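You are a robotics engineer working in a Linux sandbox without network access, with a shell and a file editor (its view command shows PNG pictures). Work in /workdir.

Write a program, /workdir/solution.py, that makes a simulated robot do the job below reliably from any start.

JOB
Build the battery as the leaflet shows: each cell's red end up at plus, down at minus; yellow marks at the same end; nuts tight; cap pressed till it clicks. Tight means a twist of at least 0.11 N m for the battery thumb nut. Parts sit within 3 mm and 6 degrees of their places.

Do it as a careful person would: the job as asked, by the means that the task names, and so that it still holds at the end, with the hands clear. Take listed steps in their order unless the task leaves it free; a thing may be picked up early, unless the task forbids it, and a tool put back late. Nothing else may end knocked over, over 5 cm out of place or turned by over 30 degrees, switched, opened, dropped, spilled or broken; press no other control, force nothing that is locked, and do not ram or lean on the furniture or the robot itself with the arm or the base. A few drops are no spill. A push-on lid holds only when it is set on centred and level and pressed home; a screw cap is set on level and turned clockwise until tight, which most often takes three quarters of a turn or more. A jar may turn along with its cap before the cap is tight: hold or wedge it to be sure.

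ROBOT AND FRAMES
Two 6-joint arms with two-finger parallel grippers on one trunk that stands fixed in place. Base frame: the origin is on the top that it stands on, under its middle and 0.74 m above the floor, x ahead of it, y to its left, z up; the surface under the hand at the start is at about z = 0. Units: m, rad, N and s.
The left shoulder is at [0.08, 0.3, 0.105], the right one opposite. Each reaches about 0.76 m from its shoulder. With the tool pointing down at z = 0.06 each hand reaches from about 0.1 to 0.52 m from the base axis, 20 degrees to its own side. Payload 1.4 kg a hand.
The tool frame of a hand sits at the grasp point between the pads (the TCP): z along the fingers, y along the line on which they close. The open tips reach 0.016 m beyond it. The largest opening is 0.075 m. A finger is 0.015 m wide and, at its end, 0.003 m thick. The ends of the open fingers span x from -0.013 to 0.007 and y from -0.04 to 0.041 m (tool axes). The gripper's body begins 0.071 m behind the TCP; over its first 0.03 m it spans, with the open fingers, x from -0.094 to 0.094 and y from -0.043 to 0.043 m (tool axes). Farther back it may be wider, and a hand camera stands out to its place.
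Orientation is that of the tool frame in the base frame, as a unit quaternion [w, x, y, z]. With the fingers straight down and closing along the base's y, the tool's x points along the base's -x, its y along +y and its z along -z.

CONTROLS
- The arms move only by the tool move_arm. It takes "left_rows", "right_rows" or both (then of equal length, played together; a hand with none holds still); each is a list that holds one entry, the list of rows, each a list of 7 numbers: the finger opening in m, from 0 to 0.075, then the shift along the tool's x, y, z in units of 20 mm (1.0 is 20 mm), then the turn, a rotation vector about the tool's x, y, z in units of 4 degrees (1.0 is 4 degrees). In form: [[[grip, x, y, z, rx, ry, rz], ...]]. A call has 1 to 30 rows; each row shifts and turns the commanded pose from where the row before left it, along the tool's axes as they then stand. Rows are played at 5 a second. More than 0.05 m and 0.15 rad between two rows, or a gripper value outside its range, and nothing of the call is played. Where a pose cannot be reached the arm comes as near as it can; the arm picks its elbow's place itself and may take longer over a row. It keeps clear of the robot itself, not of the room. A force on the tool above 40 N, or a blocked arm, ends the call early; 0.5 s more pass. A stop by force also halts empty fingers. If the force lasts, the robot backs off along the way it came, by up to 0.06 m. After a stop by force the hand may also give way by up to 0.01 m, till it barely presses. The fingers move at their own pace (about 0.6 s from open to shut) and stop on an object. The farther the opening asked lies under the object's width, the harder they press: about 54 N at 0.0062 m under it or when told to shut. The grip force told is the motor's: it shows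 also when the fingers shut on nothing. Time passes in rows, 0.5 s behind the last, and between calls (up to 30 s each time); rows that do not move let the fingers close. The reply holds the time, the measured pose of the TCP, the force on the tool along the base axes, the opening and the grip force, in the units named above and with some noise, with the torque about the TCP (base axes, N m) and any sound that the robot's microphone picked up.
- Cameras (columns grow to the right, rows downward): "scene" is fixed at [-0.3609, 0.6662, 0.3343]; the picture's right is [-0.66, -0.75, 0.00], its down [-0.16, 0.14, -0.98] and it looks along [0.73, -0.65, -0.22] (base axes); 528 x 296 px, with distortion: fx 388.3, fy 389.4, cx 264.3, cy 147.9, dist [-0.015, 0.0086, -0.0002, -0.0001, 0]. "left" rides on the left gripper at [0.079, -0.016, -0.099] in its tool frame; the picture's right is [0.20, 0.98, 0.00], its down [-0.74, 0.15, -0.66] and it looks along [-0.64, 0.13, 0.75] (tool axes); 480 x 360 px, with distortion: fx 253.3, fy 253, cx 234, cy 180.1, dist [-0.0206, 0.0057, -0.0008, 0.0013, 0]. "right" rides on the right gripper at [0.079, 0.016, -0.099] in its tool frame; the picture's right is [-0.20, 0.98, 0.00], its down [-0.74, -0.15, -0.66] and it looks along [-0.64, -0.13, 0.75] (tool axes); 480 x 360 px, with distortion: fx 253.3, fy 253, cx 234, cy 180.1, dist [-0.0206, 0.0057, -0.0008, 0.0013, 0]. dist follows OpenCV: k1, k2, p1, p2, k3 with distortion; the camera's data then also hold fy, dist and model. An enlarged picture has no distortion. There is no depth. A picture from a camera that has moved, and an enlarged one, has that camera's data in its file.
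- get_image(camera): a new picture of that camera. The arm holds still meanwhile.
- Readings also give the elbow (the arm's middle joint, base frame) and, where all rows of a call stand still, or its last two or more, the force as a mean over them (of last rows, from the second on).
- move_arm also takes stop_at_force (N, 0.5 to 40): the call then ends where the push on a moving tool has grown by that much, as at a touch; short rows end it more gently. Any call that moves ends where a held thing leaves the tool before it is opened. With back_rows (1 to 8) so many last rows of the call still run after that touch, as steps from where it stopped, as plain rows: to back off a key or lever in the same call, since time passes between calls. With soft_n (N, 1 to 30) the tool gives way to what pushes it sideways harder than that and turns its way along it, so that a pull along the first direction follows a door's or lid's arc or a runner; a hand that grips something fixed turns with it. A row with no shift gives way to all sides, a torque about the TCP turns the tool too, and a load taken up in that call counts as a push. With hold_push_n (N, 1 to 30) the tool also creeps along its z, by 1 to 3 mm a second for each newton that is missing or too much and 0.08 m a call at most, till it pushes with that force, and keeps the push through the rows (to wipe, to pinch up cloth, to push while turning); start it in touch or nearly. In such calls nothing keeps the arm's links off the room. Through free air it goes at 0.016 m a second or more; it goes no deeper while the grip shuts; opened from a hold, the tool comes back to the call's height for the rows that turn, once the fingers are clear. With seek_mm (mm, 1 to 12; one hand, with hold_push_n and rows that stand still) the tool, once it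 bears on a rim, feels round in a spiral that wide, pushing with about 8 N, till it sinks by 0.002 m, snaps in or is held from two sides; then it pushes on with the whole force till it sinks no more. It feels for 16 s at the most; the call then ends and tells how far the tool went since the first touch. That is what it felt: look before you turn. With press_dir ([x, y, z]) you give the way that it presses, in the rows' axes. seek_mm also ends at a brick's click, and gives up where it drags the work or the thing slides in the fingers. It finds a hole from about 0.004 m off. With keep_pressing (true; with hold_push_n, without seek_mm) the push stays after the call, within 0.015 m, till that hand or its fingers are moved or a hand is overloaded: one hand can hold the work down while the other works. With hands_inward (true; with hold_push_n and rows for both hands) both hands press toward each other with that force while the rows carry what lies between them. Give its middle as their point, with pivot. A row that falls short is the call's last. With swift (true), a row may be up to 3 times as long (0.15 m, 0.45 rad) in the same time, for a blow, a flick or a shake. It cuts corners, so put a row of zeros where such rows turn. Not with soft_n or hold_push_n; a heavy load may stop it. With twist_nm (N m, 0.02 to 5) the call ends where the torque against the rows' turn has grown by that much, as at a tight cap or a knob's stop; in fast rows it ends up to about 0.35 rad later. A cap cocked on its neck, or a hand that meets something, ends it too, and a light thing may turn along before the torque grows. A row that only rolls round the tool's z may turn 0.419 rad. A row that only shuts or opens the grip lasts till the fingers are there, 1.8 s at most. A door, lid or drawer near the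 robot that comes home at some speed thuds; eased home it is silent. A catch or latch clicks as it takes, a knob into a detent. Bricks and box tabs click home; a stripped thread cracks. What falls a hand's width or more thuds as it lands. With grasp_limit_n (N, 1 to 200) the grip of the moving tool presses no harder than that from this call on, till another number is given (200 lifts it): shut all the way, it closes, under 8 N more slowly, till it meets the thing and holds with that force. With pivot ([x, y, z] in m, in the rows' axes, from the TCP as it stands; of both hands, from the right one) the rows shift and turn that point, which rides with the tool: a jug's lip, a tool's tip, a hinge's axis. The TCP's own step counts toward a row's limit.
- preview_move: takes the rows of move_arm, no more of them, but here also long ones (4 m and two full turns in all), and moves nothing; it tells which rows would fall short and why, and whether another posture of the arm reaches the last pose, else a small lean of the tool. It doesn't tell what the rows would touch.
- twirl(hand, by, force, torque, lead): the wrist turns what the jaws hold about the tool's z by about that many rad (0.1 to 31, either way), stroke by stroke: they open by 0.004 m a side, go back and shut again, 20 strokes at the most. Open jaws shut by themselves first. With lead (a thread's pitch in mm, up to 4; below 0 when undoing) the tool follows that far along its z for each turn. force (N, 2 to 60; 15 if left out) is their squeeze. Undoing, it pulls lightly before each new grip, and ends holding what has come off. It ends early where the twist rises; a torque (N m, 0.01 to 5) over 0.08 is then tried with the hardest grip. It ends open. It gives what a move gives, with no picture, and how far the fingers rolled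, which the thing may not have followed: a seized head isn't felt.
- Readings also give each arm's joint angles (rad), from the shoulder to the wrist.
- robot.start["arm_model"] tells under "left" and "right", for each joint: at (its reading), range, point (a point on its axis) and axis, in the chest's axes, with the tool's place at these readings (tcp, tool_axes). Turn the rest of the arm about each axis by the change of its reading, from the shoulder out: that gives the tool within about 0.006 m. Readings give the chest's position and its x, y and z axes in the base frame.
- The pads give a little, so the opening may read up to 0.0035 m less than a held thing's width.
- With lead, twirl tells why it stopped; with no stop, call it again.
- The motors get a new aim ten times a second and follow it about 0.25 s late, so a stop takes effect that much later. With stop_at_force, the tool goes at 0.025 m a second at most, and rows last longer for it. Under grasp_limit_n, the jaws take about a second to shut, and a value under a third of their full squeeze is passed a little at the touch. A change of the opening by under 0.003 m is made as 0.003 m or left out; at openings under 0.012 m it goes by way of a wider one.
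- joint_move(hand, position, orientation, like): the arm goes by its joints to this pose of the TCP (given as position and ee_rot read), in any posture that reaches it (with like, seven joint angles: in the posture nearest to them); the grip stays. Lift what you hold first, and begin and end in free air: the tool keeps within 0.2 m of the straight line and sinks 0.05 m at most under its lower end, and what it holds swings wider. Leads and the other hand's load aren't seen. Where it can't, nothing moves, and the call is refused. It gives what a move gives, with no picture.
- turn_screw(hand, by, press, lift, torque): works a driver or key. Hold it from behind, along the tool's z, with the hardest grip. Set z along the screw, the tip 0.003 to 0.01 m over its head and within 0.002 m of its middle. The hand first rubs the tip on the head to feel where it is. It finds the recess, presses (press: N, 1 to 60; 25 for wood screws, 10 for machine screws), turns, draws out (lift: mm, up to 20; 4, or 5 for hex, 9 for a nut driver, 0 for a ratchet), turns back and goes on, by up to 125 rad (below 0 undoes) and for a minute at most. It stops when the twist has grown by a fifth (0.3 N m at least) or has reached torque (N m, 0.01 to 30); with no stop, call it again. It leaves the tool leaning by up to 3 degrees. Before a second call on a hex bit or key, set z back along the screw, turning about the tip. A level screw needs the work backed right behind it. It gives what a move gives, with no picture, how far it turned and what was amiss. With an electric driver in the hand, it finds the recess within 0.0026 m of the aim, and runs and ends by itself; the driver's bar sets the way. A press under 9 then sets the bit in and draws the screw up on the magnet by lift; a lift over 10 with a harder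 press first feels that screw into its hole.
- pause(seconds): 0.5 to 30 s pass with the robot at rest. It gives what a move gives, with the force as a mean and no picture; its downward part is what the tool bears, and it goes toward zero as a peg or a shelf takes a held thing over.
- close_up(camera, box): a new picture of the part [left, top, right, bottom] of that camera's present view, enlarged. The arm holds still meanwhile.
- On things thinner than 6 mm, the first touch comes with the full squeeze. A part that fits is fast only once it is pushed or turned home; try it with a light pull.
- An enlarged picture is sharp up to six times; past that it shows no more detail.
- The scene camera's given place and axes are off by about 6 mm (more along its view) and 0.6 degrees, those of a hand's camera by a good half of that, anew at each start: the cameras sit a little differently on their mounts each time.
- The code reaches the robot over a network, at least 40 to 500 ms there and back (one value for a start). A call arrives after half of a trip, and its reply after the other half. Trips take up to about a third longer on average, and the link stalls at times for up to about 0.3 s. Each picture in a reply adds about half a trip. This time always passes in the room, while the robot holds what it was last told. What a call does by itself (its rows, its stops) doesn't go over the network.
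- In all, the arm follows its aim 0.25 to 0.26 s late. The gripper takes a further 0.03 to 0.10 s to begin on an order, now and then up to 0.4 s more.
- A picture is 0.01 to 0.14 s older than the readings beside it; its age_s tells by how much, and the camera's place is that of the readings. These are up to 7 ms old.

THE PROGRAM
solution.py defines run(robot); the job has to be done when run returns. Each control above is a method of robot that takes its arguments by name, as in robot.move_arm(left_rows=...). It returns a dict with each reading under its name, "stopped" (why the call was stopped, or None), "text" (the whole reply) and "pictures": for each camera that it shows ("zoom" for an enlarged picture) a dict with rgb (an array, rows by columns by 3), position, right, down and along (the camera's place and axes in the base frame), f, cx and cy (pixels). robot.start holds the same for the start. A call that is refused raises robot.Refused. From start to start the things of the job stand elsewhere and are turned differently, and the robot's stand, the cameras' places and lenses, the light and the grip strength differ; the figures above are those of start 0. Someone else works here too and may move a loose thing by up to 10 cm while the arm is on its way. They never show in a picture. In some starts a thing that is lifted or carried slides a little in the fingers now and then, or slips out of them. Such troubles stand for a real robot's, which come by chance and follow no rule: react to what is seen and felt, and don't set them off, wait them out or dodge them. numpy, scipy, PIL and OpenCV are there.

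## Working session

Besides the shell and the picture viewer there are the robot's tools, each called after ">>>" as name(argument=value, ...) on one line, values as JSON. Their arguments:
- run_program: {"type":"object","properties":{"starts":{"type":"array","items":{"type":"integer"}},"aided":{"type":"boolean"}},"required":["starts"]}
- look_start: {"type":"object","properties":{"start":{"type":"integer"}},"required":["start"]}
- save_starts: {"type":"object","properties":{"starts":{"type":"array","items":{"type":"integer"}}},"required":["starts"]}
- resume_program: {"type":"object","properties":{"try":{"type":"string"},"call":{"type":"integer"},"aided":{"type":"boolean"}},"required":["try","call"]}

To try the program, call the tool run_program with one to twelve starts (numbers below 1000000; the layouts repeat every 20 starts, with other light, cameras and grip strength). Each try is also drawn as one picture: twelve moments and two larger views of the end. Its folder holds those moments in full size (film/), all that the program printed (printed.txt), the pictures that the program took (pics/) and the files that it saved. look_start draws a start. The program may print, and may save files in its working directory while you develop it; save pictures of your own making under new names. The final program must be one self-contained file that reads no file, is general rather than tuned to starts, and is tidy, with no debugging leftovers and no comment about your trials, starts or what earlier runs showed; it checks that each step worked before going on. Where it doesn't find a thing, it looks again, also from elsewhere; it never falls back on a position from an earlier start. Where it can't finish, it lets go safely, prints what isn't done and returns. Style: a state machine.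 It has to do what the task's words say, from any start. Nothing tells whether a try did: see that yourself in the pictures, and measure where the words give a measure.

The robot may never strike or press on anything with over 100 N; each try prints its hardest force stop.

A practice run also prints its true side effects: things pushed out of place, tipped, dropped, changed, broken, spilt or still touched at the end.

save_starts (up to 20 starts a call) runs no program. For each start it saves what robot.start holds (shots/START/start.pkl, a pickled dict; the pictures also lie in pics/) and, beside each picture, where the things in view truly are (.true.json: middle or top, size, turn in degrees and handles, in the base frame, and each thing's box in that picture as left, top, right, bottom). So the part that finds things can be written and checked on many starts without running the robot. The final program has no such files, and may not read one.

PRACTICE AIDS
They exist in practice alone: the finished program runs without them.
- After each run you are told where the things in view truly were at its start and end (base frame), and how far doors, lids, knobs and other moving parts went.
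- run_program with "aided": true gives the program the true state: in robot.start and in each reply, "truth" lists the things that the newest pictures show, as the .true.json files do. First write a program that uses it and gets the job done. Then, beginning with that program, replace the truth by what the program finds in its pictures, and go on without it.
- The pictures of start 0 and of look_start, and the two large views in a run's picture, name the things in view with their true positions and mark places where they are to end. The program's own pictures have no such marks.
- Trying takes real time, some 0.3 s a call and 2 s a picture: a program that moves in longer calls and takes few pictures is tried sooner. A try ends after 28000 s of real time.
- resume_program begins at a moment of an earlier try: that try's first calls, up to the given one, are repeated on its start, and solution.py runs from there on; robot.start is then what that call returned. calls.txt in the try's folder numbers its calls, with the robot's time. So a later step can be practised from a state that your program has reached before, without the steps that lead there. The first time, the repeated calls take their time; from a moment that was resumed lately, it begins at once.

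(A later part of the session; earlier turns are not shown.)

```bash
cd /workdir && cat src/s7_hands*
```

```text
# ---------------------------------------------------------------------------------------------
# Taking things, setting them down and turning them

class Stroke:
    """A turn of the hand, under a push that keeps the work from turning along.

    It goes by legs of so many rows, each row by the pace, and ends where it meets the twist.
    """

    def __init__(self, angle, pace=0.141, leg=30, push=0, twist=5):
        self.angle, self.pace, self.leg, self.push, self.twist = angle, pace, leg, push, twist


WIND_BACK = Stroke(-4.2)
START = Stroke(4.2, twist=0.18)
RUN = Stroke(4.2, leg=5, push=20, twist=0.15)
CREEP = Stroke(1.4, 0.014, leg=20, push=25, twist=0.33)
IDLE_TWIST = 0.1
TURNED_ALONG = 6 * DEG
ROCKING_PUSH = 6


class Hands:
    def __init__(self, room, eyes):
        self.room, self.eyes = room, eyes

    def go(self, arm, tool):
        (joints,), (room,), _ = arm.solve(tool)
        if room < 0:
            raise Setback(f'the {arm.side} arm cannot reach far enough')
        self.room.give_way_to(arm)
        self.room.travel(arm, joints)

    def grip(self, arm, thing, width, opening):
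        arm.set_grip(0)
        if not width - 4.5 * MM < arm.gap < width + 2 * MM:
            self.let_go(arm, opening)
            raise Setback(f'the fingers missed the {thing.kind.name}')

    def seize(self, thing, stance):
        """Looks at a thing from just above, and grips it."""
        arm, planned = stance.arm, thing.pose
        arm.set_grip(stance.opening)
        self.go(arm, backed_off(stance.tool))
        self.eyes.track(arm, thing)
        tool = thing.kind.alike(thing.pose, planned) @ inverse(planned) @ stance.tool
        if np.any(np.abs(change(stance.tool, tool)) > spread(8, 8)):
            raise Setback(f'the {thing.kind.name} lies otherwise than was thought')
        arm.settle(backed_off(tool, 0.014), 2 * MM, 2)
        arm.glide(backed_off(tool, 0.005))
        arm.settle(tool, 0.8 * MM, 2)
        self.grip(arm, thing, stance.width, stance.opening)
        arm.hold = arm.first_hold = inverse(arm.pose) @ thing.pose

    def lift(self, thing, stance):
        """Lifts a gripped thing and measures how it is held; gives False, and lets go, if its tray comes along."""
        arm, start = stance.arm, stance.arm.pose
        if self.room.rim_beside(thing) is not None:
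            foot = thing.middle * (1, 1, 0) + 0.012 * EZ
            before = self.eyes.shoot(arm, around(foot, 0.04))
            arm.glide(shifted(start, 0.018 * EZ), 0.007)
            if self.eyes.ground_follows(before, thing, foot):
                arm.sink(arm.pose[2, 3] - start[2, 3], 4)
                self.let_go(arm, stance.opening)
                return False
        arm.held, arm.width = thing, stance.width
        arm.glide(shifted(start, (LIFT + 2 * MM) * EZ), 0.007)
        self.check_hold(arm)
        return True

    def rock(self, arm, cell, side):
        """Leans a gripped cell over on its edge, which raises its foot, and rights it at that height."""
        leans = leaning(cell, side, 13)
        joints = arm.solve(leans @ arm.pose)[0]
        arm.shift_push(joints[0], 0, ROCKING_PUSH)
        arm.move(arm.rows_through(arm.pushing(joints, ROCKING_PUSH)))
        arm.shift_push(joints[-1], ROCKING_PUSH, 0)
        foot = apply(arm.pose @ arm.hold @ inverse(cell.pose), cell.middle * (1, 1, 0) + TRAY_FLOOR * EZ)
        righting = frame(foot + 3 * MM * EZ) @ frame(turn=-turn_of(leans)) @ frame(-foot)
        arm.move(arm.rows_through([arm.read_pose, *arm.solve(righting @ arm.pose)[2]]))
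        cell.pose = arm.pose @ arm.hold

    def feel_hold(self, arm):
        """Makes sure that a thing is still held; if it has slipped out, it is to be searched for."""
        thing = arm.held
        arm.play(arm.still(3))
        if arm.gap < 3 * MM:
            arm.held = None
            self.room.things.remove(thing)
            raise Setback(f'the {thing.kind.name} has slipped out of the fingers')

    def check_hold(self, arm):
        self.feel_hold(arm)
        self.eyes.measure_hold(arm)

    def let_go(self, arm, opening, distance=BACK_OFF):
        """Opens in two stages, so that a round thing comes to rest between the fingers, and backs off."""
        arm.ease()
        if arm.held and opening > arm.gap + 8 * MM:
            arm.set_grip(arm.gap + 4 * MM)
            arm.play(arm.still(3))
        arm.held = None
        arm.set_grip(opening)
        arm.play(arm.still(3))
        arm.settle(backed_off(arm.pose, distance), 5 * MM, 2)

    def clear(self, arm):
        """Lifts a hand straight out of the work, with what it carries but nothing else."""
        if arm.grip == 0 and not arm.held:
            arm.set_grip(arm.gap + 0.008)
        if arm.held:
            self.feel_hold(arm)
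        lowest = self.room.arm_clearance(arm, arm.joints)[1][0]
        if lowest < CLUTTER_TOP:
            arm.rise(CLUTTER_TOP + 0.01 - lowest)

    def set_down(self, stance):
        arm, thing = stance.arm, stance.arm.held
        self.go(arm, shifted(stance.tool, LIFT * EZ))
        self.check_hold(arm)
        place = thing.kind.alike(stance.place.pose, thing.pose)
        tool = place @ inverse(arm.hold)
        arm.settle(shifted(tool, 0.012 * EZ), 2 * MM, 2)
        arm.glide(shifted(tool, 0.005 * EZ))
        arm.sink(arm.pose[2, 3] - tool[2, 3], 4.5, beyond=4 * MM)
        place[:2, 3] += arm.pose[:2, 3] - tool[:2, 3]
        self.let_go(arm, stance.opening)
        thing.pose = place

    def lower(self, arm):
        """Sets what a hand may still hold straight down on the table."""
        if arm.held:
            arm.sink(apply(arm.held.pose, arm.held.kind.hull)[:, 2].min(), 4.5, beyond=4 * MM)
            self.let_go(arm, FULL_GAP)

    def turn(self, arm, axis, stroke, build, most=np.inf):
        """Turns the hand clockwise round an upright axis, as far as it can go in a stroke.

        Gives the angle turned, and whether it met the twist or the build turned along.
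        """
        start, stood = arm.pose, build[0].pose
        angle = min(stroke.angle, most)
        angles = np.linspace(0, angle, 1 + math.ceil(abs(angle) / stroke.pace))
        joints, room, _ = arm.solve(turned_about(axis, angles) @ start)
        free = (room > JOINT_MARGIN) & (self.room.arm_clearance(arm, joints, build)[0] > 0.004).all(1)
        count = np.argmin(np.r_[free[1:], False])
        commands = arm.pushing(joints, stroke.push)
        arm.shift_push(joints[0], 0, stroke.push)
        done, stopped, resisted = 0, None, False
        while done < count and not resisted:
            first, done = done, min(done + stroke.leg, count)
            stopped = arm.play(arm.rows_through(commands[first:done + 1]), twist_nm=stroke.twist)
            resisted = bool(stopped) or arm.twist > stroke.twist + IDLE_TWIST
            if stroke is CREEP or stroke is RUN and resisted:
                seen = self.eyes.follow_build(arm, build, axis, angles[done - first])
                resisted |= not seen or heading(inverse(build[0].pose) @ stood) > TURNED_ALONG
        if not stopped:
            arm.shift_push(joints[done], stroke.push, 0)
        arm.ease()
        if stopped and 'torque grew' not in stopped:
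            raise Setback(f'the {arm.side} arm was {stopped}')
        half = angles[done] / 2
        return half - heading(spin(half) @ arm.pose @ inverse(start)), resisted
```

```bash
cd /workdir && cat src/s4_arm* src/s1_geom*
```

```text
# ---------------------------------------------------------------------------------------------
# The arms: kinematics, calibration and plain moves

JOINTS = [0, 1, 3, 4, 5, 6]
LINK_MASSES = np.array([1.47, 0.98, 0.47, 0.4, 0.7])
RAISED = np.array([-0.5, 1.8, 1.5, math.pi / 2, 0])
ROW_UNITS = np.r_[[0.02] * 3, [4 * DEG] * 3]
STIFFNESS = 1100
JOINT_STIFFNESS = np.array([80, 80, 80, 10, 10, 10])
SPIRAL_PITCH = 0.8 * MM

# What the calibration estimates for each arm, and how far each value is expected from zero.
OFFSETS, FLEX, PLAY, BASE, MOUNT = slice(0, 6), slice(6, 12), slice(12, 18), slice(18, 24), slice(24, 30)
ERROR_SPREAD = np.r_[np.array([2, 1, 1, 3.5, 2, 2]) * DEG, np.array([0.001, 0.15, 0.3, 0.4, 0.7, 0.001]) * DEG,
                     np.array([0.12, 0.03, 0.05, 0.05, 0.05, 0.05]) * DEG, spread((10, 8, 6), 1), spread(4, 0.4)]
PLAY_WIDTH = 0.15 * DEG


class Arm:
    """One arm.  Its poses are true ones: the readings with the calibrated errors taken out."""

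    def __init__(self, link, side):
        self.link, self.side = link, side
        start = link.reading
        model, chest = start['arm_model'][side], np.array(start['chest position'])
        self.rest = np.array(model['at'])[JOINTS]
        self.limits = np.array(model['range'])[JOINTS]
        self.points = np.array(model['point'])[JOINTS] + chest
        self.axes = unit(np.array(model['axis'])[JOINTS])
        self.tool = frame_of_axes(*model['tool_axes'], np.array(model['tcp']) + chest)
        tool, self.upright_points, axes = (a[0] for a in self.chain([0, 0, 0, 0, math.pi / 2, 0]))
        self.signs = np.sign([axes[0, 2], axes[4, 0], axes[5, 2]])
        self.wrist = np.r_[self.upright_points[5, :2], self.upright_points[4, 2]] - tool[:3, 3]
        self.wrist_length = self.upright_points[4, 2] - self.upright_points[3, 2]
        self.foot = self.points[0] * (1, 1, 0)
        picture = start['pictures'][side]
        self.lens = picture['f'], np.array([picture['cx'], picture['cy']]), np.array(picture['rgb'].shape[1::-1])
        camera = frame_of_axes(picture['right'], picture['down'], picture['along'], picture['position'])
        self.mount = inverse(self.read_pose) @ camera
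        self.errors = np.zeros(len(ERROR_SPREAD))
        self.tint = np.zeros(3, np.float32)
        self.grip = FULL_GAP
        self.trailing = self.joints
        self.home = np.r_[self.joints[0], RAISED]
        self.held = self.hold = self.first_hold = self.width = None
        self.barred = []

    @property
    def read_pose(self):
        w, x, y, z = self.link.reading[self.side + '_ee_rot']
        return frame(self.link.reading[self.side + '_position'], Rotation.from_quat([x, y, z, w]).as_rotvec())

    @property
    def joints(self):
        return np.array(self.link.reading[self.side + '_joint angles'])[JOINTS]

    @property
    def gap(self):
        return self.link.reading[self.side + '_finger_gap']

    @property
    def twist(self):
        """The torque against a clockwise turn, with the joints' friction in it."""
        return self.link.reading[self.side + '_torque'][2]

    @property
    def slack(self):
        """Where each joint stands in its play, from -1 to 1."""
        return (self.joints - self.trailing) / PLAY_WIDTH

    @property
    def pose(self):
        return self.error(self.joints, self.slack) @ self.read_pose

    @property
    def camera(self):
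        """The camera's pose in the tool frame."""
        return nudged(self.mount, self.errors[MOUNT])

    def note_reading(self):
        self.trailing = np.clip(self.trailing, self.joints - PLAY_WIDTH, self.joints + PLAY_WIDTH)
        if self.held:
            self.held.pose = self.pose @ self.hold

    def chain(self, joints):
        """Tool poses, joint points and joint axes for rows of joint angles."""
        joints = np.atleast_2d(joints)
        turns = frame(turn=(joints - self.rest)[..., None] * self.axes)
        turns[..., :3, 3] = self.points - (turns[..., :3, :3] @ self.points[..., None])[..., 0]
        pose = np.tile(np.eye(4), (len(joints), 1, 1))
        points, axes = [], []
        for k in range(6):
            points.append(apply(pose, self.points[k]))
            axes.append(pose[:, :3, :3] @ self.axes[k])
            pose = pose @ turns[:, k]
        return pose @ self.tool, np.stack(points, 1), np.stack(axes, 1)

    def nominal_joints(self, poses):
        """Joint angles for read poses, and the angle left to the nearest limit (below 0: no reach)."""
        upright = self.upright_points
        wrist = apply(poses, self.wrist) - self.foot
        swing = np.arctan2(wrist[:, 1], wrist[:, 0])
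        turn = (spin(-swing) @ poses)[:, :3, :3]
        pitch = np.arctan2(turn[:, 0, 2], turn[:, 2, 2]) % (2 * math.pi)
        side = -np.arcsin(np.clip(turn[:, 1, 2], -1, 1))
        roll = np.arctan2(turn[:, 1, 0], turn[:, 1, 1])
        out = length(wrist[:, :2]) - self.wrist_length * np.sin(pitch) - (upright[1, 0] - upright[0, 0])
        up = wrist[:, 2] - self.wrist_length * np.cos(pitch) - upright[1, 2]
        upper, fore = length(upright[2] - upright[1]), upright[3] - upright[2]
        cosine = (out ** 2 + up ** 2 - upper ** 2 - fore @ fore) / (2 * upper * length(fore))
        bend = np.arccos(np.clip(cosine, -1, 1))
        shoulder = np.arctan2(out, up) - np.arctan2(length(fore) * np.sin(bend), upper + length(fore) * cosine)
        elbow = bend - math.atan2(fore[0], fore[2])
        joints = np.c_[self.signs[0] * swing, shoulder, elbow, pitch - shoulder - elbow,
                       math.pi / 2 + self.signs[1] * side, self.signs[2] * roll]
        room = np.minimum(joints - self.limits[:, 0], self.limits[:, 1] - joints).min(1)
        return joints, np.minimum(room, bend - 0.3)

    def error(self, joints, slack=0.0, errors=None):
        """What carries the read tool pose to the true one: joint offsets, sag, play and the stand's lean."""
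        errors = self.errors if errors is None else errors
        tool, points, axes = self.chain(joints)
        centres = np.stack([points[:, 1:3].mean(1), points[:, 2:4].mean(1), points[:, 3:5].mean(1),
                            points[:, 5], apply(tool, (-0.044, 0, -0.09))], 1)
        weights = -9.8 * LINK_MASSES * (np.arange(1, 6) >= np.arange(6)[:, None])
        levers = np.cross(centres[:, None] - points[:, :, None], EZ)
        load = np.einsum('njlk,njk,jl->nj', levers, axes, weights)
        true = self.chain(joints + errors[OFFSETS] + errors[FLEX] * load + errors[PLAY] * slack)[0]
        result = nudged(frame(self.foot), errors[BASE]) @ frame(-self.foot) @ true @ inverse(tool)
        return result if np.ndim(joints) == 2 else result[0]

    def solve(self, poses):
        """Joint angles, room to the limits and the poses to command, for true poses."""
        poses = commands = np.reshape(poses, (-1, 4, 4))
        for _ in range(2):
            commands = inverse(self.error(self.nominal_joints(commands)[0])) @ poses
        return *self.nominal_joints(commands), commands

    def pushing(self, joints, push):
        """The poses to command so that the soft joints stay at their angles and the tool pushes straight down."""
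        tool, points, axes = self.chain(joints)
        levers = np.cross(axes, tool[:, None, :3, 3] - points)[..., 2]
        return self.chain(joints - np.reshape(push, (-1, 1)) * levers / JOINT_STIFFNESS)[0]

    def spheres(self, joints):
        """True tool poses, and spheres along the upper arm, forearm and wrist."""
        tool, points, _ = self.chain(joints)
        error = self.error(np.atleast_2d(joints))
        centres = [points[:, a] + t * (points[:, a + 1] - points[:, a])
                   for a, stations in ((1, (0, 0.25, 0.5, 0.75, 1)), (2, (0.25, 0.5, 0.75, 1)), (3, (1,)))
                   for t in stations]
        centres = np.stack(centres + [points[:, 5], apply(tool, self.wrist)], 1)
        return error @ tool, centres, np.array([0.05] * 5 + [0.045] * 4 + [0.05, 0.04, 0.04])

    def rows(self, start, end, step, turn):
        """Rows that shift and turn the commanded pose as from one pose straight to another."""
        way = change(start, end)
        count = max(1, math.ceil(length(way[:3]) / step), math.ceil(length(way[3:]) / turn))
        shifts = way[:3] @ frame(turn=np.outer(np.arange(count) / count, way[3:]))[:, :3, :3]
        return [[self.grip, *(np.r_[shift, way[3:]] / count / ROW_UNITS).tolist()] for shift in shifts]

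    def still(self, count=1):
        return [[self.grip] + [0.0] * 6] * count

    def rows_through(self, poses):
        return [row for start, end in zip(poses, poses[1:]) for row in self.rows(start, end, 0.04, 0.149)]

    def shift_push(self, joints, start, end):
        """Changes the downward push of a tool that bears on something at these joint angles."""
        pushes = np.linspace(start, end, 1 + math.ceil(abs(end - start) / 8))
        self.move(self.rows_through(self.pushing(np.tile(joints, (len(pushes), 1)), pushes)))

    def play(self, rows, **options):
        """Plays rows; gives the reason if they were stopped.  Poses that the robot shuns are barred."""
        goal = self.pose
        for row in rows:
            goal = nudged(goal, row[1:] * ROW_UNITS)
        for first in range(0, len(rows), 30):
            batch = {self.side + '_rows': [rows[first:first + 30]]}
            reply = self.link.call('move_arm', **batch, **options)
            if reply['stopped']:
                return reply['stopped']
            if 'out of reach' in reply['text'] and np.any(np.abs(change(self.pose, goal)) > spread(12, 8)):
                self.barred += [self.pose, goal]
                return 'kept from its goal'
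        return None

    def move(self, rows):
        stopped = self.play(rows)
        if stopped:
            raise Setback(f'the {self.side} arm was {stopped}')

    def follow(self, path):
        """Moves along straight lines in joint space."""
        rows, last = [], self.read_pose
        for start, end in zip(path, path[1:]):
            count = 1 + int(np.abs(end - start).max() / 0.02)
            poses = self.chain(np.linspace(start, end, count + 1)[1:])[0]
            for pose, after in zip(poses, [*poses[1:], None]):
                if after is None or np.any(length(change(last, after).reshape(2, 3)) > (0.04, 0.145)):
                    rows += self.rows(last, pose, 0.045, 0.148)
                    last = pose
            rows += self.still()
        self.move(rows)

    def glide(self, pose, step=0.01):
        """Moves the command in a straight line by what the tool lacks of a pose."""
        if self.solve(pose)[1][0] < 0:
            raise Setback(f'the {self.side} arm cannot reach far enough')
        self.move(self.rows(self.pose, pose, step, 0.08))

    def settle(self, pose, tolerance=1 * MM, tries=3):
        """Brings the tool to a pose in free air, as closely as friction allows."""
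        for _ in range(tries):
            self.glide(pose)
            if length(self.pose[:3, 3] - pose[:3, 3]) < tolerance:
                return

    def steer_down(self, pose, stride=2 * MM):
        """Sinks to a pose in free air by short steps; joints that keep moving take corrections best."""
        for _ in range(3 + int((self.pose[2, 3] - pose[2, 3]) / stride)):
            height = self.pose[2, 3] - pose[2, 3]
            if height < 0.7 * MM:
                return
            self.glide(shifted(pose, max(height - stride, 0) * EZ))

    def feel_round(self, reach):
        """Slides a part that bears on a rim round in a widening spiral; gives whether it has found its hole."""
        start, offset = self.pose, np.zeros(3)
        for radius in np.arange(1.5 * MM, reach, SPIRAL_PITCH):
            turns = np.linspace(0, 1, 21)[1:]
            ring = (radius + SPIRAL_PITCH * turns)[:, None] * spin(2 * math.pi * turns)[:, :3, 0]
            for arc in np.split(ring, 2):
                self.move(self.rows_through(shifted(start, np.r_[[offset], arc])))
                offset, moved = arc[-1], self.pose[:3, 3] - start[:3, 3]
                if moved[2] < -0.9 * MM:
                    self.glide(shifted(self.pose, (moved - offset) * (1, 1, 0)))
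                    return True
        self.glide(shifted(self.pose, -offset))
        return False

    def sink(self, depth, force, beyond=0.0, reach=0.0):
        """Sinks by a depth and a little beyond, or till it presses with a force; gives the depth left.

        Where it is held up early, it feels round as far as the reach.
        """
        goal, spare, searches = self.pose[2, 3] - depth, force / STIFFNESS, 3 if reach else 0
        while depth + beyond > 0.5 * MM:
            if spare > 0.8 * MM:
                stride = min(depth + beyond + 0.3 * MM, spare, 0.008)
                self.glide(shifted(self.pose, -stride * EZ), 2.5 * MM)
                spare -= stride
            elif searches and depth > 1.1 * MM:
                searches = searches - 1 if self.feel_round(reach) else 0
            else:
                break
            spare += depth - (self.pose[2, 3] - goal)
            depth = self.pose[2, 3] - goal
        return depth

    def rise(self, height):
        """Goes straight up by a height, or as far as the arm can."""
        heights = np.linspace(0, height, 12)
        room = self.solve(shifted(self.pose, np.outer(heights, EZ)))[1]
        reached = heights[np.argmin(np.r_[room[1:] > min(room[0], 0) - 2 * DEG, False])]
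        self.play(self.rows(self.pose, shifted(self.pose, reached * EZ), 6 * MM, 1))

    def ease(self):
        """Takes back a downward push."""
        for _ in range(4):
            push = self.link.reading[self.side + '_contact_force'][2]
            if push < 3:
                return
            self.move(self.rows(self.pose, shifted(self.pose, (push - 1.5) / STIFFNESS * EZ), 0.01, 1) + self.still(2))

    def set_grip(self, gap, **options):
        self.grip = float(np.clip(gap, 0, FULL_GAP))
        self.play(self.still(2), **options)


class Link:
    """The robot, with its latest readings."""

    def __init__(self, robot):
        self.robot, self.reading = robot, robot.start
        self.clicks = 0
        self.arms = [Arm(self, 'left'), Arm(self, 'right')]

    def call(self, control, **arguments):
        try:
            reply = getattr(self.robot, control)(**arguments)
        except self.robot.Refused as refusal:
            raise Setback(f'{control} was refused: {refusal}')
        self.clicks += any(sound in str(reply.get('heard')) for sound in ('click', 'snap'))
        if 'left_position' in reply:
            self.reading = reply
            for arm in self.arms:
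                arm.note_reading()
        return reply


class Calibration:
    """Kalman filter over both arms' errors and the cradle's place, fed by sightings of the cradle."""

    def __init__(self, arms):
        self.arms = arms
        self.state = np.zeros(2 * len(ERROR_SPREAD) + 3)
        self.covariance = np.diag(np.r_[ERROR_SPREAD, ERROR_SPREAD, 1, 1, 1] ** 2)

    @staticmethod
    def cradle_pose(state):
        return frame((state[-3], state[-2], 0), (0, 0, state[-1]))

    def forget_place(self, pose):
        """The cradle may have moved; the pose is where it seems to be now."""
        self.state[-3:] = *pose[:2, 3], heading(pose)
        self.covariance[-3:] = self.covariance[:, -3:] = 0
        self.covariance[-3:, -3:] = np.diag([0.1, 0.1, 0.3]) ** 2

    def update(self, view, fit):
        """Takes in one fit of the cradle, unless it disagrees with what is known."""
        arm = view.arm
        own = self.arms.index(arm) * len(ERROR_SPREAD) + np.arange(len(ERROR_SPREAD))

        def predict(state):
            errors = state[own]
            camera = arm.error(view.joints, view.slack, errors) @ view.read_pose @ nudged(arm.mount, errors[MOUNT])
            return change(fit.pivot, view.pose @ inverse(camera) @ self.cradle_pose(state) @ inverse(fit.pose) @ fit.pivot)

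        state, slopes = self.state, np.zeros((6, len(self.state)))
        for _ in range(3):
            miss = predict(state)
            for index in (*own, -3, -2, -1):
                slopes[:, index] = (predict(state + 1e-5 * (np.arange(len(state)) == index % len(state))) - miss) / 1e-5
            jitter = slopes[:, own[MOUNT]] * spread(0.3, 0.1)
            scatter = slopes @ self.covariance @ slopes.T + 2 * fit.covariance + jitter @ jitter.T
            gain = self.covariance @ slopes.T @ np.linalg.inv(scatter)
            surprise = slopes @ (state - self.state) - miss
            state = self.state + gain @ surprise
        if surprise @ np.linalg.solve(scatter, surprise) > 40:
            return False
        self.state, self.covariance = state, self.covariance - gain @ scatter @ gain.T
        for arm, errors in zip(self.arms, state[:-3].reshape(2, -1)):
            arm.errors = errors
        return True


"""Builds the six-cell battery as its leaflet shows.

The hand cameras find the parts by fitting their shapes to the pictures, and the arms are
calibrated on the cradle.  A state machine then takes the leaflet's steps one by one: find the
part, take it (passing it between the hands where reach or its way up demands), set it in,
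check the result.  Lengths are in metres, except in the tables of shapes, which use mm.
"""
import copy
import math

import cv2
import numpy as np
from scipy.sparse.csgraph import dijkstra
from scipy.spatial import ConvexHull
from scipy.spatial.transform import Rotation

MM = 1e-3
DEG = math.pi / 180
EX, EY, EZ = np.eye(3)
RANDOM = np.random.default_rng(0)


class Setback(Exception):
    """A step did not go as planned; the state machine looks again and retries."""


# ---------------------------------------------------------------------------------------------
# Poses, as 4 x 4 matrices

def frame(place=(0, 0, 0), turn=(0, 0, 0)):
    """Pose from a place and a rotation vector, or many poses from arrays of them."""
    place, turn = np.broadcast_arrays(np.asarray(place, float), np.asarray(turn, float))
    pose = np.zeros(place.shape[:-1] + (4, 4))
    matrices = Rotation.from_rotvec(turn.reshape(-1, 3).copy()).as_matrix()
    pose[..., :3, :3] = matrices.reshape(place.shape + (3,))
    pose[..., :3, 3] = place
    pose[..., 3, 3] = 1
    return pose


def frame_of_axes(x, y, z, place):
    pose = frame(place)
    left, _, right = np.linalg.svd(np.column_stack([x, y, z]))
    pose[:3, :3] = left @ right
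    return pose


def spin(angles, axis=EZ):
    return frame(turn=np.multiply.outer(angles, axis))


def inverse(pose):
    return np.linalg.inv(pose)


def apply(pose, points):
    """Points of a frame in its parent's axes; a stack of poses gives a stack of results."""
    points = np.asarray(points, float)
    if points.ndim == 1:
        return pose[..., :3, :3] @ points + pose[..., :3, 3]
    return points @ np.swapaxes(pose[..., :3, :3], -1, -2) + pose[..., None, :3, 3]


def turn_of(pose):
    return Rotation.from_matrix(pose[..., :3, :3]).as_rotvec()


def change(start, end):
    """Shift and turn that lead from one pose to another, in the first one's axes."""
    step = inverse(start) @ end
    return np.r_[step[:3, 3], turn_of(step)]


def nudged(pose, step):
    return pose @ frame(step[:3], step[3:6])


def shifted(pose, offset):
    """The pose moved along the base axes."""
    return frame(offset) @ pose


def turned_about(point, angles):
    """Clockwise turns, as seen from above, about the upright through a point."""
    return frame(point) @ spin(-angles) @ frame(-point)


def length(vectors):
    return np.linalg.norm(vectors, axis=-1)


def unit(vectors):
    return vectors / (length(vectors)[..., None] + 1e-12)


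def heading(pose):
    return math.atan2(pose[1, 0], pose[0, 0])


def lean(pose):
    """Angle between a pose's z and the vertical."""
    return math.acos(np.clip(pose[2, 2], -1, 1))


def around(point, radius):
    """The point and six others at a distance from it."""
    return point + radius * np.r_[np.zeros((1, 3)), np.eye(3), -np.eye(3)]


def spread(shift_mm, turn_deg):
    """Standard deviations of a pose along and about its own axes."""
    return np.r_[np.ones(3) * shift_mm * MM, np.ones(3) * turn_deg * DEG]
```

```bash
cd /workdir && cat src/s6_plan*
```

```text
# ---------------------------------------------------------------------------------------------
# Planning how to hold a thing, and where to set it down for a new hold

STEEPEST = 62 * DEG
BACK_OFF = 0.03
LIFT = 0.028
REGRASP_COST = 10
EASY_REACH = 0.385


class Grips:
    """The ways to hold a kind of thing: tool poses in its frame, with their widths and costs.

    Each spot gives a height on the thing's z, the axis that the fingers close along, the side
    that the hand comes from, the width held and a cost.
    """

    def __init__(self, kind, *spots):
        rows = []
        for height, closing, side, width, cost in spots:
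            hand = hand_spheres((width + 3) * MM)
            for angle in np.arange(-90, 91, 15) * DEG:
                z = -side * spin(angle, closing)[:3, 2]
                for y in (closing, -closing):
                    for bite, extra in ((4.5 * MM, 0), (2 * MM, 1.5)):
                        pose = frame_of_axes(np.cross(y, z), y, z, height * MM * EZ - (TIP_Z - bite) * z)
                        if np.all(Thing(kind, frame()).distance(apply(pose, hand[:, :3])) > hand[:, 3]):
                            rows.append((pose, width * MM, cost + extra))
        self.poses, self.widths, self.costs = (np.array(column) for column in zip(*rows))
        self.spins = spin(np.arange(0, 360, 360 / (kind.symmetry or 24)) * DEG)


GRIPS = {kind: Grips(kind, *spots) for kind, spots in {
    CRADLE: [(28, EY, 1, 58, 0)],
    CELL: [(63.5, EY, 1, 21, 0), (6.5, EY, -1, 21, 0)],
    HOLDER: [(9, EY, 1, 58, 0)],
    COVER: [(8, EY, 1, 58, 0)],
    BAR: [(9.5, EY, 1, 11, 0), (9.5, EX, 1, 26, 1)],
    BLOCK: [(19, EX, 1, 8, 0), (19, EY, 1, 16, 1), (8, EX, 1, 16, 0.5), (8, EY, 1, 42, 1)],
    NUT: [(9, EY, 1, 17.4, 0), (12, EY, 1, 17.4, 3)],
    CAP: [(9, EX, 1, 14, 0), (9, EY, 1, 22, 0.5)]}.items()}


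def backed_off(tool, distance=BACK_OFF):
    return tool @ frame(-distance * EZ)


def leaning(cell, side, count):
    """The motions by which a standing cell leans farther and farther to a side, on the edge of its foot."""
    edge = cell.middle * (1, 1, 0) + TRAY_FLOOR * EZ + CELL.high[0] * side
    return frame(edge) @ spin(np.linspace(0, 52 * DEG, count), np.cross(EZ, side)) @ frame(-edge)


class Place:
    """Where a hand takes a thing or lets go of it.

    The thing gets there by the offsets, the last one first.  The hand may lean by up to the
    given angle there, and opens by one of the margins on each side.
    """

    def __init__(self, pose, cost=0.0, offsets=(LIFT * EZ,), steepest=STEEPEST, margins=(6 * MM, 3.5 * MM)):
        self.pose, self.cost, self.offsets, self.steepest, self.margins = pose, cost, offsets, steepest, margins


class Stance:
    """An arm's tool pose and opening at a place."""

    def __init__(self, place, arm, tool, width, margin):
        self.place, self.arm, self.tool, self.width = place, arm, tool, width
        self.opening = min(width + 2 * margin, FULL_GAP)


class Planner:
    """Searches the graph of places and holds for the way that takes a thing to its goal."""

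    def __init__(self, room, eyes):
        self.room, self.eyes, self.arms = room, eyes, room.arms
        self.recent = []

    def relays(self, thing, target, count):
        """Free places, well within the table, where the thing could be set down."""
        near, wide = (cv2.blur(self.eyes.green, (size, size)) for size in (11, 35))
        reach = np.array([length(FLOOR_GRID - arm.foot) for arm in self.arms])
        good = (near > 0.3) & (wide > 0) & (reach.min(0) > 0.17) & (reach.min(0) < 0.42) & (FLOOR_GRID[..., 0] > 0.1)
        spots, odds = FLOOR_GRID[good], np.where(reach.max(0) < 0.45, 4.0, 1.0)[good]
        places = []
        for number, rest in enumerate(thing.kind.rests if len(spots) else []):
            chosen = spots[RANDOM.choice(len(spots), 4 * count, p=odds / odds.sum())]
            poses = frame(chosen) @ spin(RANDOM.uniform(0, 2 * math.pi, len(chosen))) @ rest
            gaps = self.room.clearance(apply(poses, thing.kind.hull), 0.0, [thing], floor=False)
            costs = REGRASP_COST + (number > 0) + 150 * np.maximum(0.03 - gaps, 0) + 5 * length(chosen - target)
            places += [Place(poses[k], costs[k]) for k in np.flatnonzero(gaps > 0.015)[:count]]
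        return places

    def rate(self, arm, thing, place, tools, width, least):
        """The best of some tool poses at a place, and what its nearness to limits and things costs."""
        ways = [tools, backed_off(tools, BACK_OFF if place.steepest == STEEPEST else 0.01)]
        ways += [shifted(tools, offset) for offset in place.offsets]
        joints, room, _ = arm.solve(np.concatenate(ways))
        poses, centres, radii = arm.spheres(joints)
        links = self.room.clearance(centres[:, 1:], radii[1:], [thing])
        body = self.room.robot_clearance(arm, poses, centres, radii, parked=True)
        room, links, body = (values.reshape(len(ways), -1).min(0) for values in (room, links, body))
        best = np.inf, None
        for number, margin in enumerate(place.margins):
            hand = hand_spheres(min(width + 2 * margin, FULL_GAP))
            points = apply(poses, hand[:, :3])
            slack = 0.03 * np.maximum(length(hand[:, :3] - TIP_Z * EZ) - 0.02, 0)
            gaps = self.room.clearance(points, hand[:, 3] + slack, [thing]).reshape(len(ways), -1).min(0)
            costs = number + 0.7 * np.maximum(3 - gaps / MM, 0) + 0.15 * np.maximum(12 - room / DEG, 0)
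            costs += 0.3 * length((joints[:len(tools)] - arm.home) * JOINT_WEIGHTS)
            costs += 0.5 * np.maximum(10 - body / MM, 0)
            costs[(gaps < least) | (room < JOINT_MARGIN) | (links < 5 * MM) | (body < -0.03)] = np.inf
            if costs.min() < best[0]:
                best = costs.min(), Stance(place, arm, tools[costs.argmin()], width, margin)
        return best

    def search(self, thing, places, holder, regrasp=False, least=1.2 * MM):
        """Stances along the cheapest way from the first place, or from the hand that holds it, to the last.

        A new hold keeps the hand at the least distance from other things.
        """
        grips = GRIPS[thing.kind]
        holds = [(arm, k) for arm in self.arms for k in range(len(grips.poses))]
        poses, widths, prices = grips.poses, grips.widths, grips.costs
        if holder:
            holds.append((holder, len(poses)))
            poses, widths = np.r_[poses, [inverse(holder.hold)]], np.r_[widths, holder.width]
            prices = np.r_[prices, 0]
        nodes = {hold: len(places) + k for k, hold in enumerate(holds)}
        costs = np.full((len(places) + len(holds),) * 2, np.inf)
        turned = (grips.spins[:, None] @ poses).reshape(-1, 4, 4)
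        candidates = {}
        for number, place in enumerate(places):
            rise = place.pose[2, :3] @ turned[:, :3, :3]
            level = np.abs(rise[:, 1]) < max(0.14, np.abs(rise[:, 1]).min() + 0.01, 1.2 * abs(np.sin(2 * lean(place.pose))) / 2)
            usable = np.flatnonzero(level & (-rise[:, 2] > math.cos(place.steepest)))
            if not len(usable):
                continue
            tools, grip = place.pose @ turned[usable], usable % len(poses)
            price = prices[grip] + 2 * (1 + rise[usable, 2]) + 3 * np.abs(rise[usable, 1]) + place.cost / 2 + 0.5
            for arm in self.arms:
                near = arm.nominal_joints(inverse(arm.error(arm.home)) @ tools)[1] > -JOINT_MARGIN
                for k in np.unique(grip[near]):
                    if (arm, k) in nodes:
                        edge, own = (number, nodes[arm, k]), near & (grip == k)
                        costs[edge] = costs[edge[::-1]] = price[own].min()
                        distance = least if k < len(grips.poses) else -1.5 * MM
                        candidates[edge] = arm, thing, place, tools[own], widths[k], distance
        if regrasp:
            costs[-1, len(places) - 1] = costs[len(places) - 1, -1] = np.inf
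        start, stances = len(costs) - 1 if holder else 0, {}
        for _ in range(600):
            distances, previous = dijkstra(costs, indices=len(places) - 1, return_predecessors=True)
            if np.isinf(distances[start]):
                break
            path = [start]
            while path[-1] != len(places) - 1:
                path.append(previous[path[-1]])
            edges = [(min(pair), max(pair)) for pair in zip(path, path[1:])]
            if all(edge in stances for edge in edges):
                return [stances[edge] for edge in edges]
            for edge in set(edges) - set(stances):
                extra, stances[edge] = self.rate(*candidates[edge])
                costs[edge] = costs[edge[::-1]] = costs[edge] + extra
        return None

    def plan(self, thing, goal, regrasp=False):
        """Stances that take a thing to its goal, from where it lies or from the hand that holds it."""
        holder = next((arm for arm in self.arms if arm.held is thing), None)
        first = [] if holder else [Place(thing.pose)]
        way = self.search(thing, first + [goal], holder, regrasp)
        if not way and self.recent:
            way = self.search(thing, first + self.recent + [goal], holder, regrasp)
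        for count, least in ((30, 1.2 * MM), (100, 1.2 * MM), (60, 0.0)):
            way = way or self.search(thing, first + self.relays(thing, goal.pose[:3, 3], count) + [goal],
                                     holder, regrasp, least)
        if not way:
            raise Setback(f'no way was found to bring the {thing.kind.name} to its place')
        self.recent = [stance.place for stance in way[1::2][:None if holder else -1]]
        return way

    def handier_place(self, cradle):
        """A free place close by from which one arm reaches both rods with ease, if it does not already."""
        moves = RANDOM.uniform(-1, 1, (400, 3)) * (np.arange(400) > 0)[:, None]
        poses = frame(moves * (0.035, 0.035, 0)) @ cradle.pose @ spin(moves[:, 2] * 15 * DEG)
        rods = apply(poses, np.outer((ROD_X, -ROD_X), EX) * MM)
        excess = np.min([length(rods - arm.foot).max(1) for arm in self.arms], axis=0) - EASY_REACH
        gaps = self.room.clearance(apply(poses, CRADLE.hull), 0.0, [cradle], floor=False)
        costs = np.maximum(excess + 0.015, 0) + 3 * np.maximum(0.025 - gaps, 0) + 0.002 * length(moves)
        return Place(poses[costs.argmin()]) if excess[0] > 0 and costs.argmin() else None

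    def stance_to_turn(self, thing):
        """The best stance with the fingers straight down on a round thing."""
        grips = GRIPS[thing.kind]
        straight = np.argmin(grips.costs + grips.poses[:, 2, 2])
        tools, width = thing.pose @ grips.spins @ grips.poses[straight], grips.widths[straight]
        place = Place(thing.pose, 0, (0.02 * EZ,), 0, (3 * MM,))
        _, stance = min((self.rate(arm, thing, place, tools, width, -1 * MM) for arm in self.arms),
                        key=lambda rated: rated[0])
        if not stance:
            raise Setback(f'the {thing.kind.name} is out of reach')
        return stance

    def stance_to_rock(self, cell):
        """A stance from which a cell can be leaned along the rim of its tray, and the side to lean it to."""
        grips, skip = GRIPS[CELL], [cell, *self.room.of_kind(CELL_TRAY)]
        tools = (cell.pose @ grips.spins[:, None] @ grips.poses[grips.costs == 0]).reshape(-1, 4, 4)
        tools = tools[(tools[:, 2, 2] < -math.cos(35 * DEG)) & (tools[:, 2, 3] > cell.middle[2])]
        options = [(np.inf, None, None)]
        for side in np.outer((1, -1), self.room.rim_beside(cell)):
            leans = leaning(cell, side, 5)
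            if self.room.clearance(apply(leans @ cell.pose, CELL.hull), 0.0, skip, floor=False).min() < 0:
                continue
            for arm in self.arms:
                joints, room, _ = arm.solve(leans[:, None] @ tools)
                free = room > JOINT_MARGIN
                if free.any():
                    free[free] = (self.room.arm_clearance(arm, joints[free], skip)[0] > 0.003).all(1)
                usable = tools[free.reshape(len(leans), -1).all(0)]
                if len(usable):
                    options.append((*self.rate(arm, cell, Place(cell.pose), usable, grips.widths[0], 0.0), side))
        _, stance, side = min(options, key=lambda option: option[0])
        if not stance:
            raise Setback('there is no room to rock the wedged cell')
        return stance, side

    def put_aside(self, arm):
        """A stance at which a hand can set down what it holds."""
        for place in sorted(self.relays(arm.held, arm.pose[:3, 3], 30), key=lambda place: place.cost):
            way = self.search(arm.held, [place], arm)
            if way:
                return way[0]
        raise Setback(f'no place was found to set down the {arm.held.kind.name}')
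```

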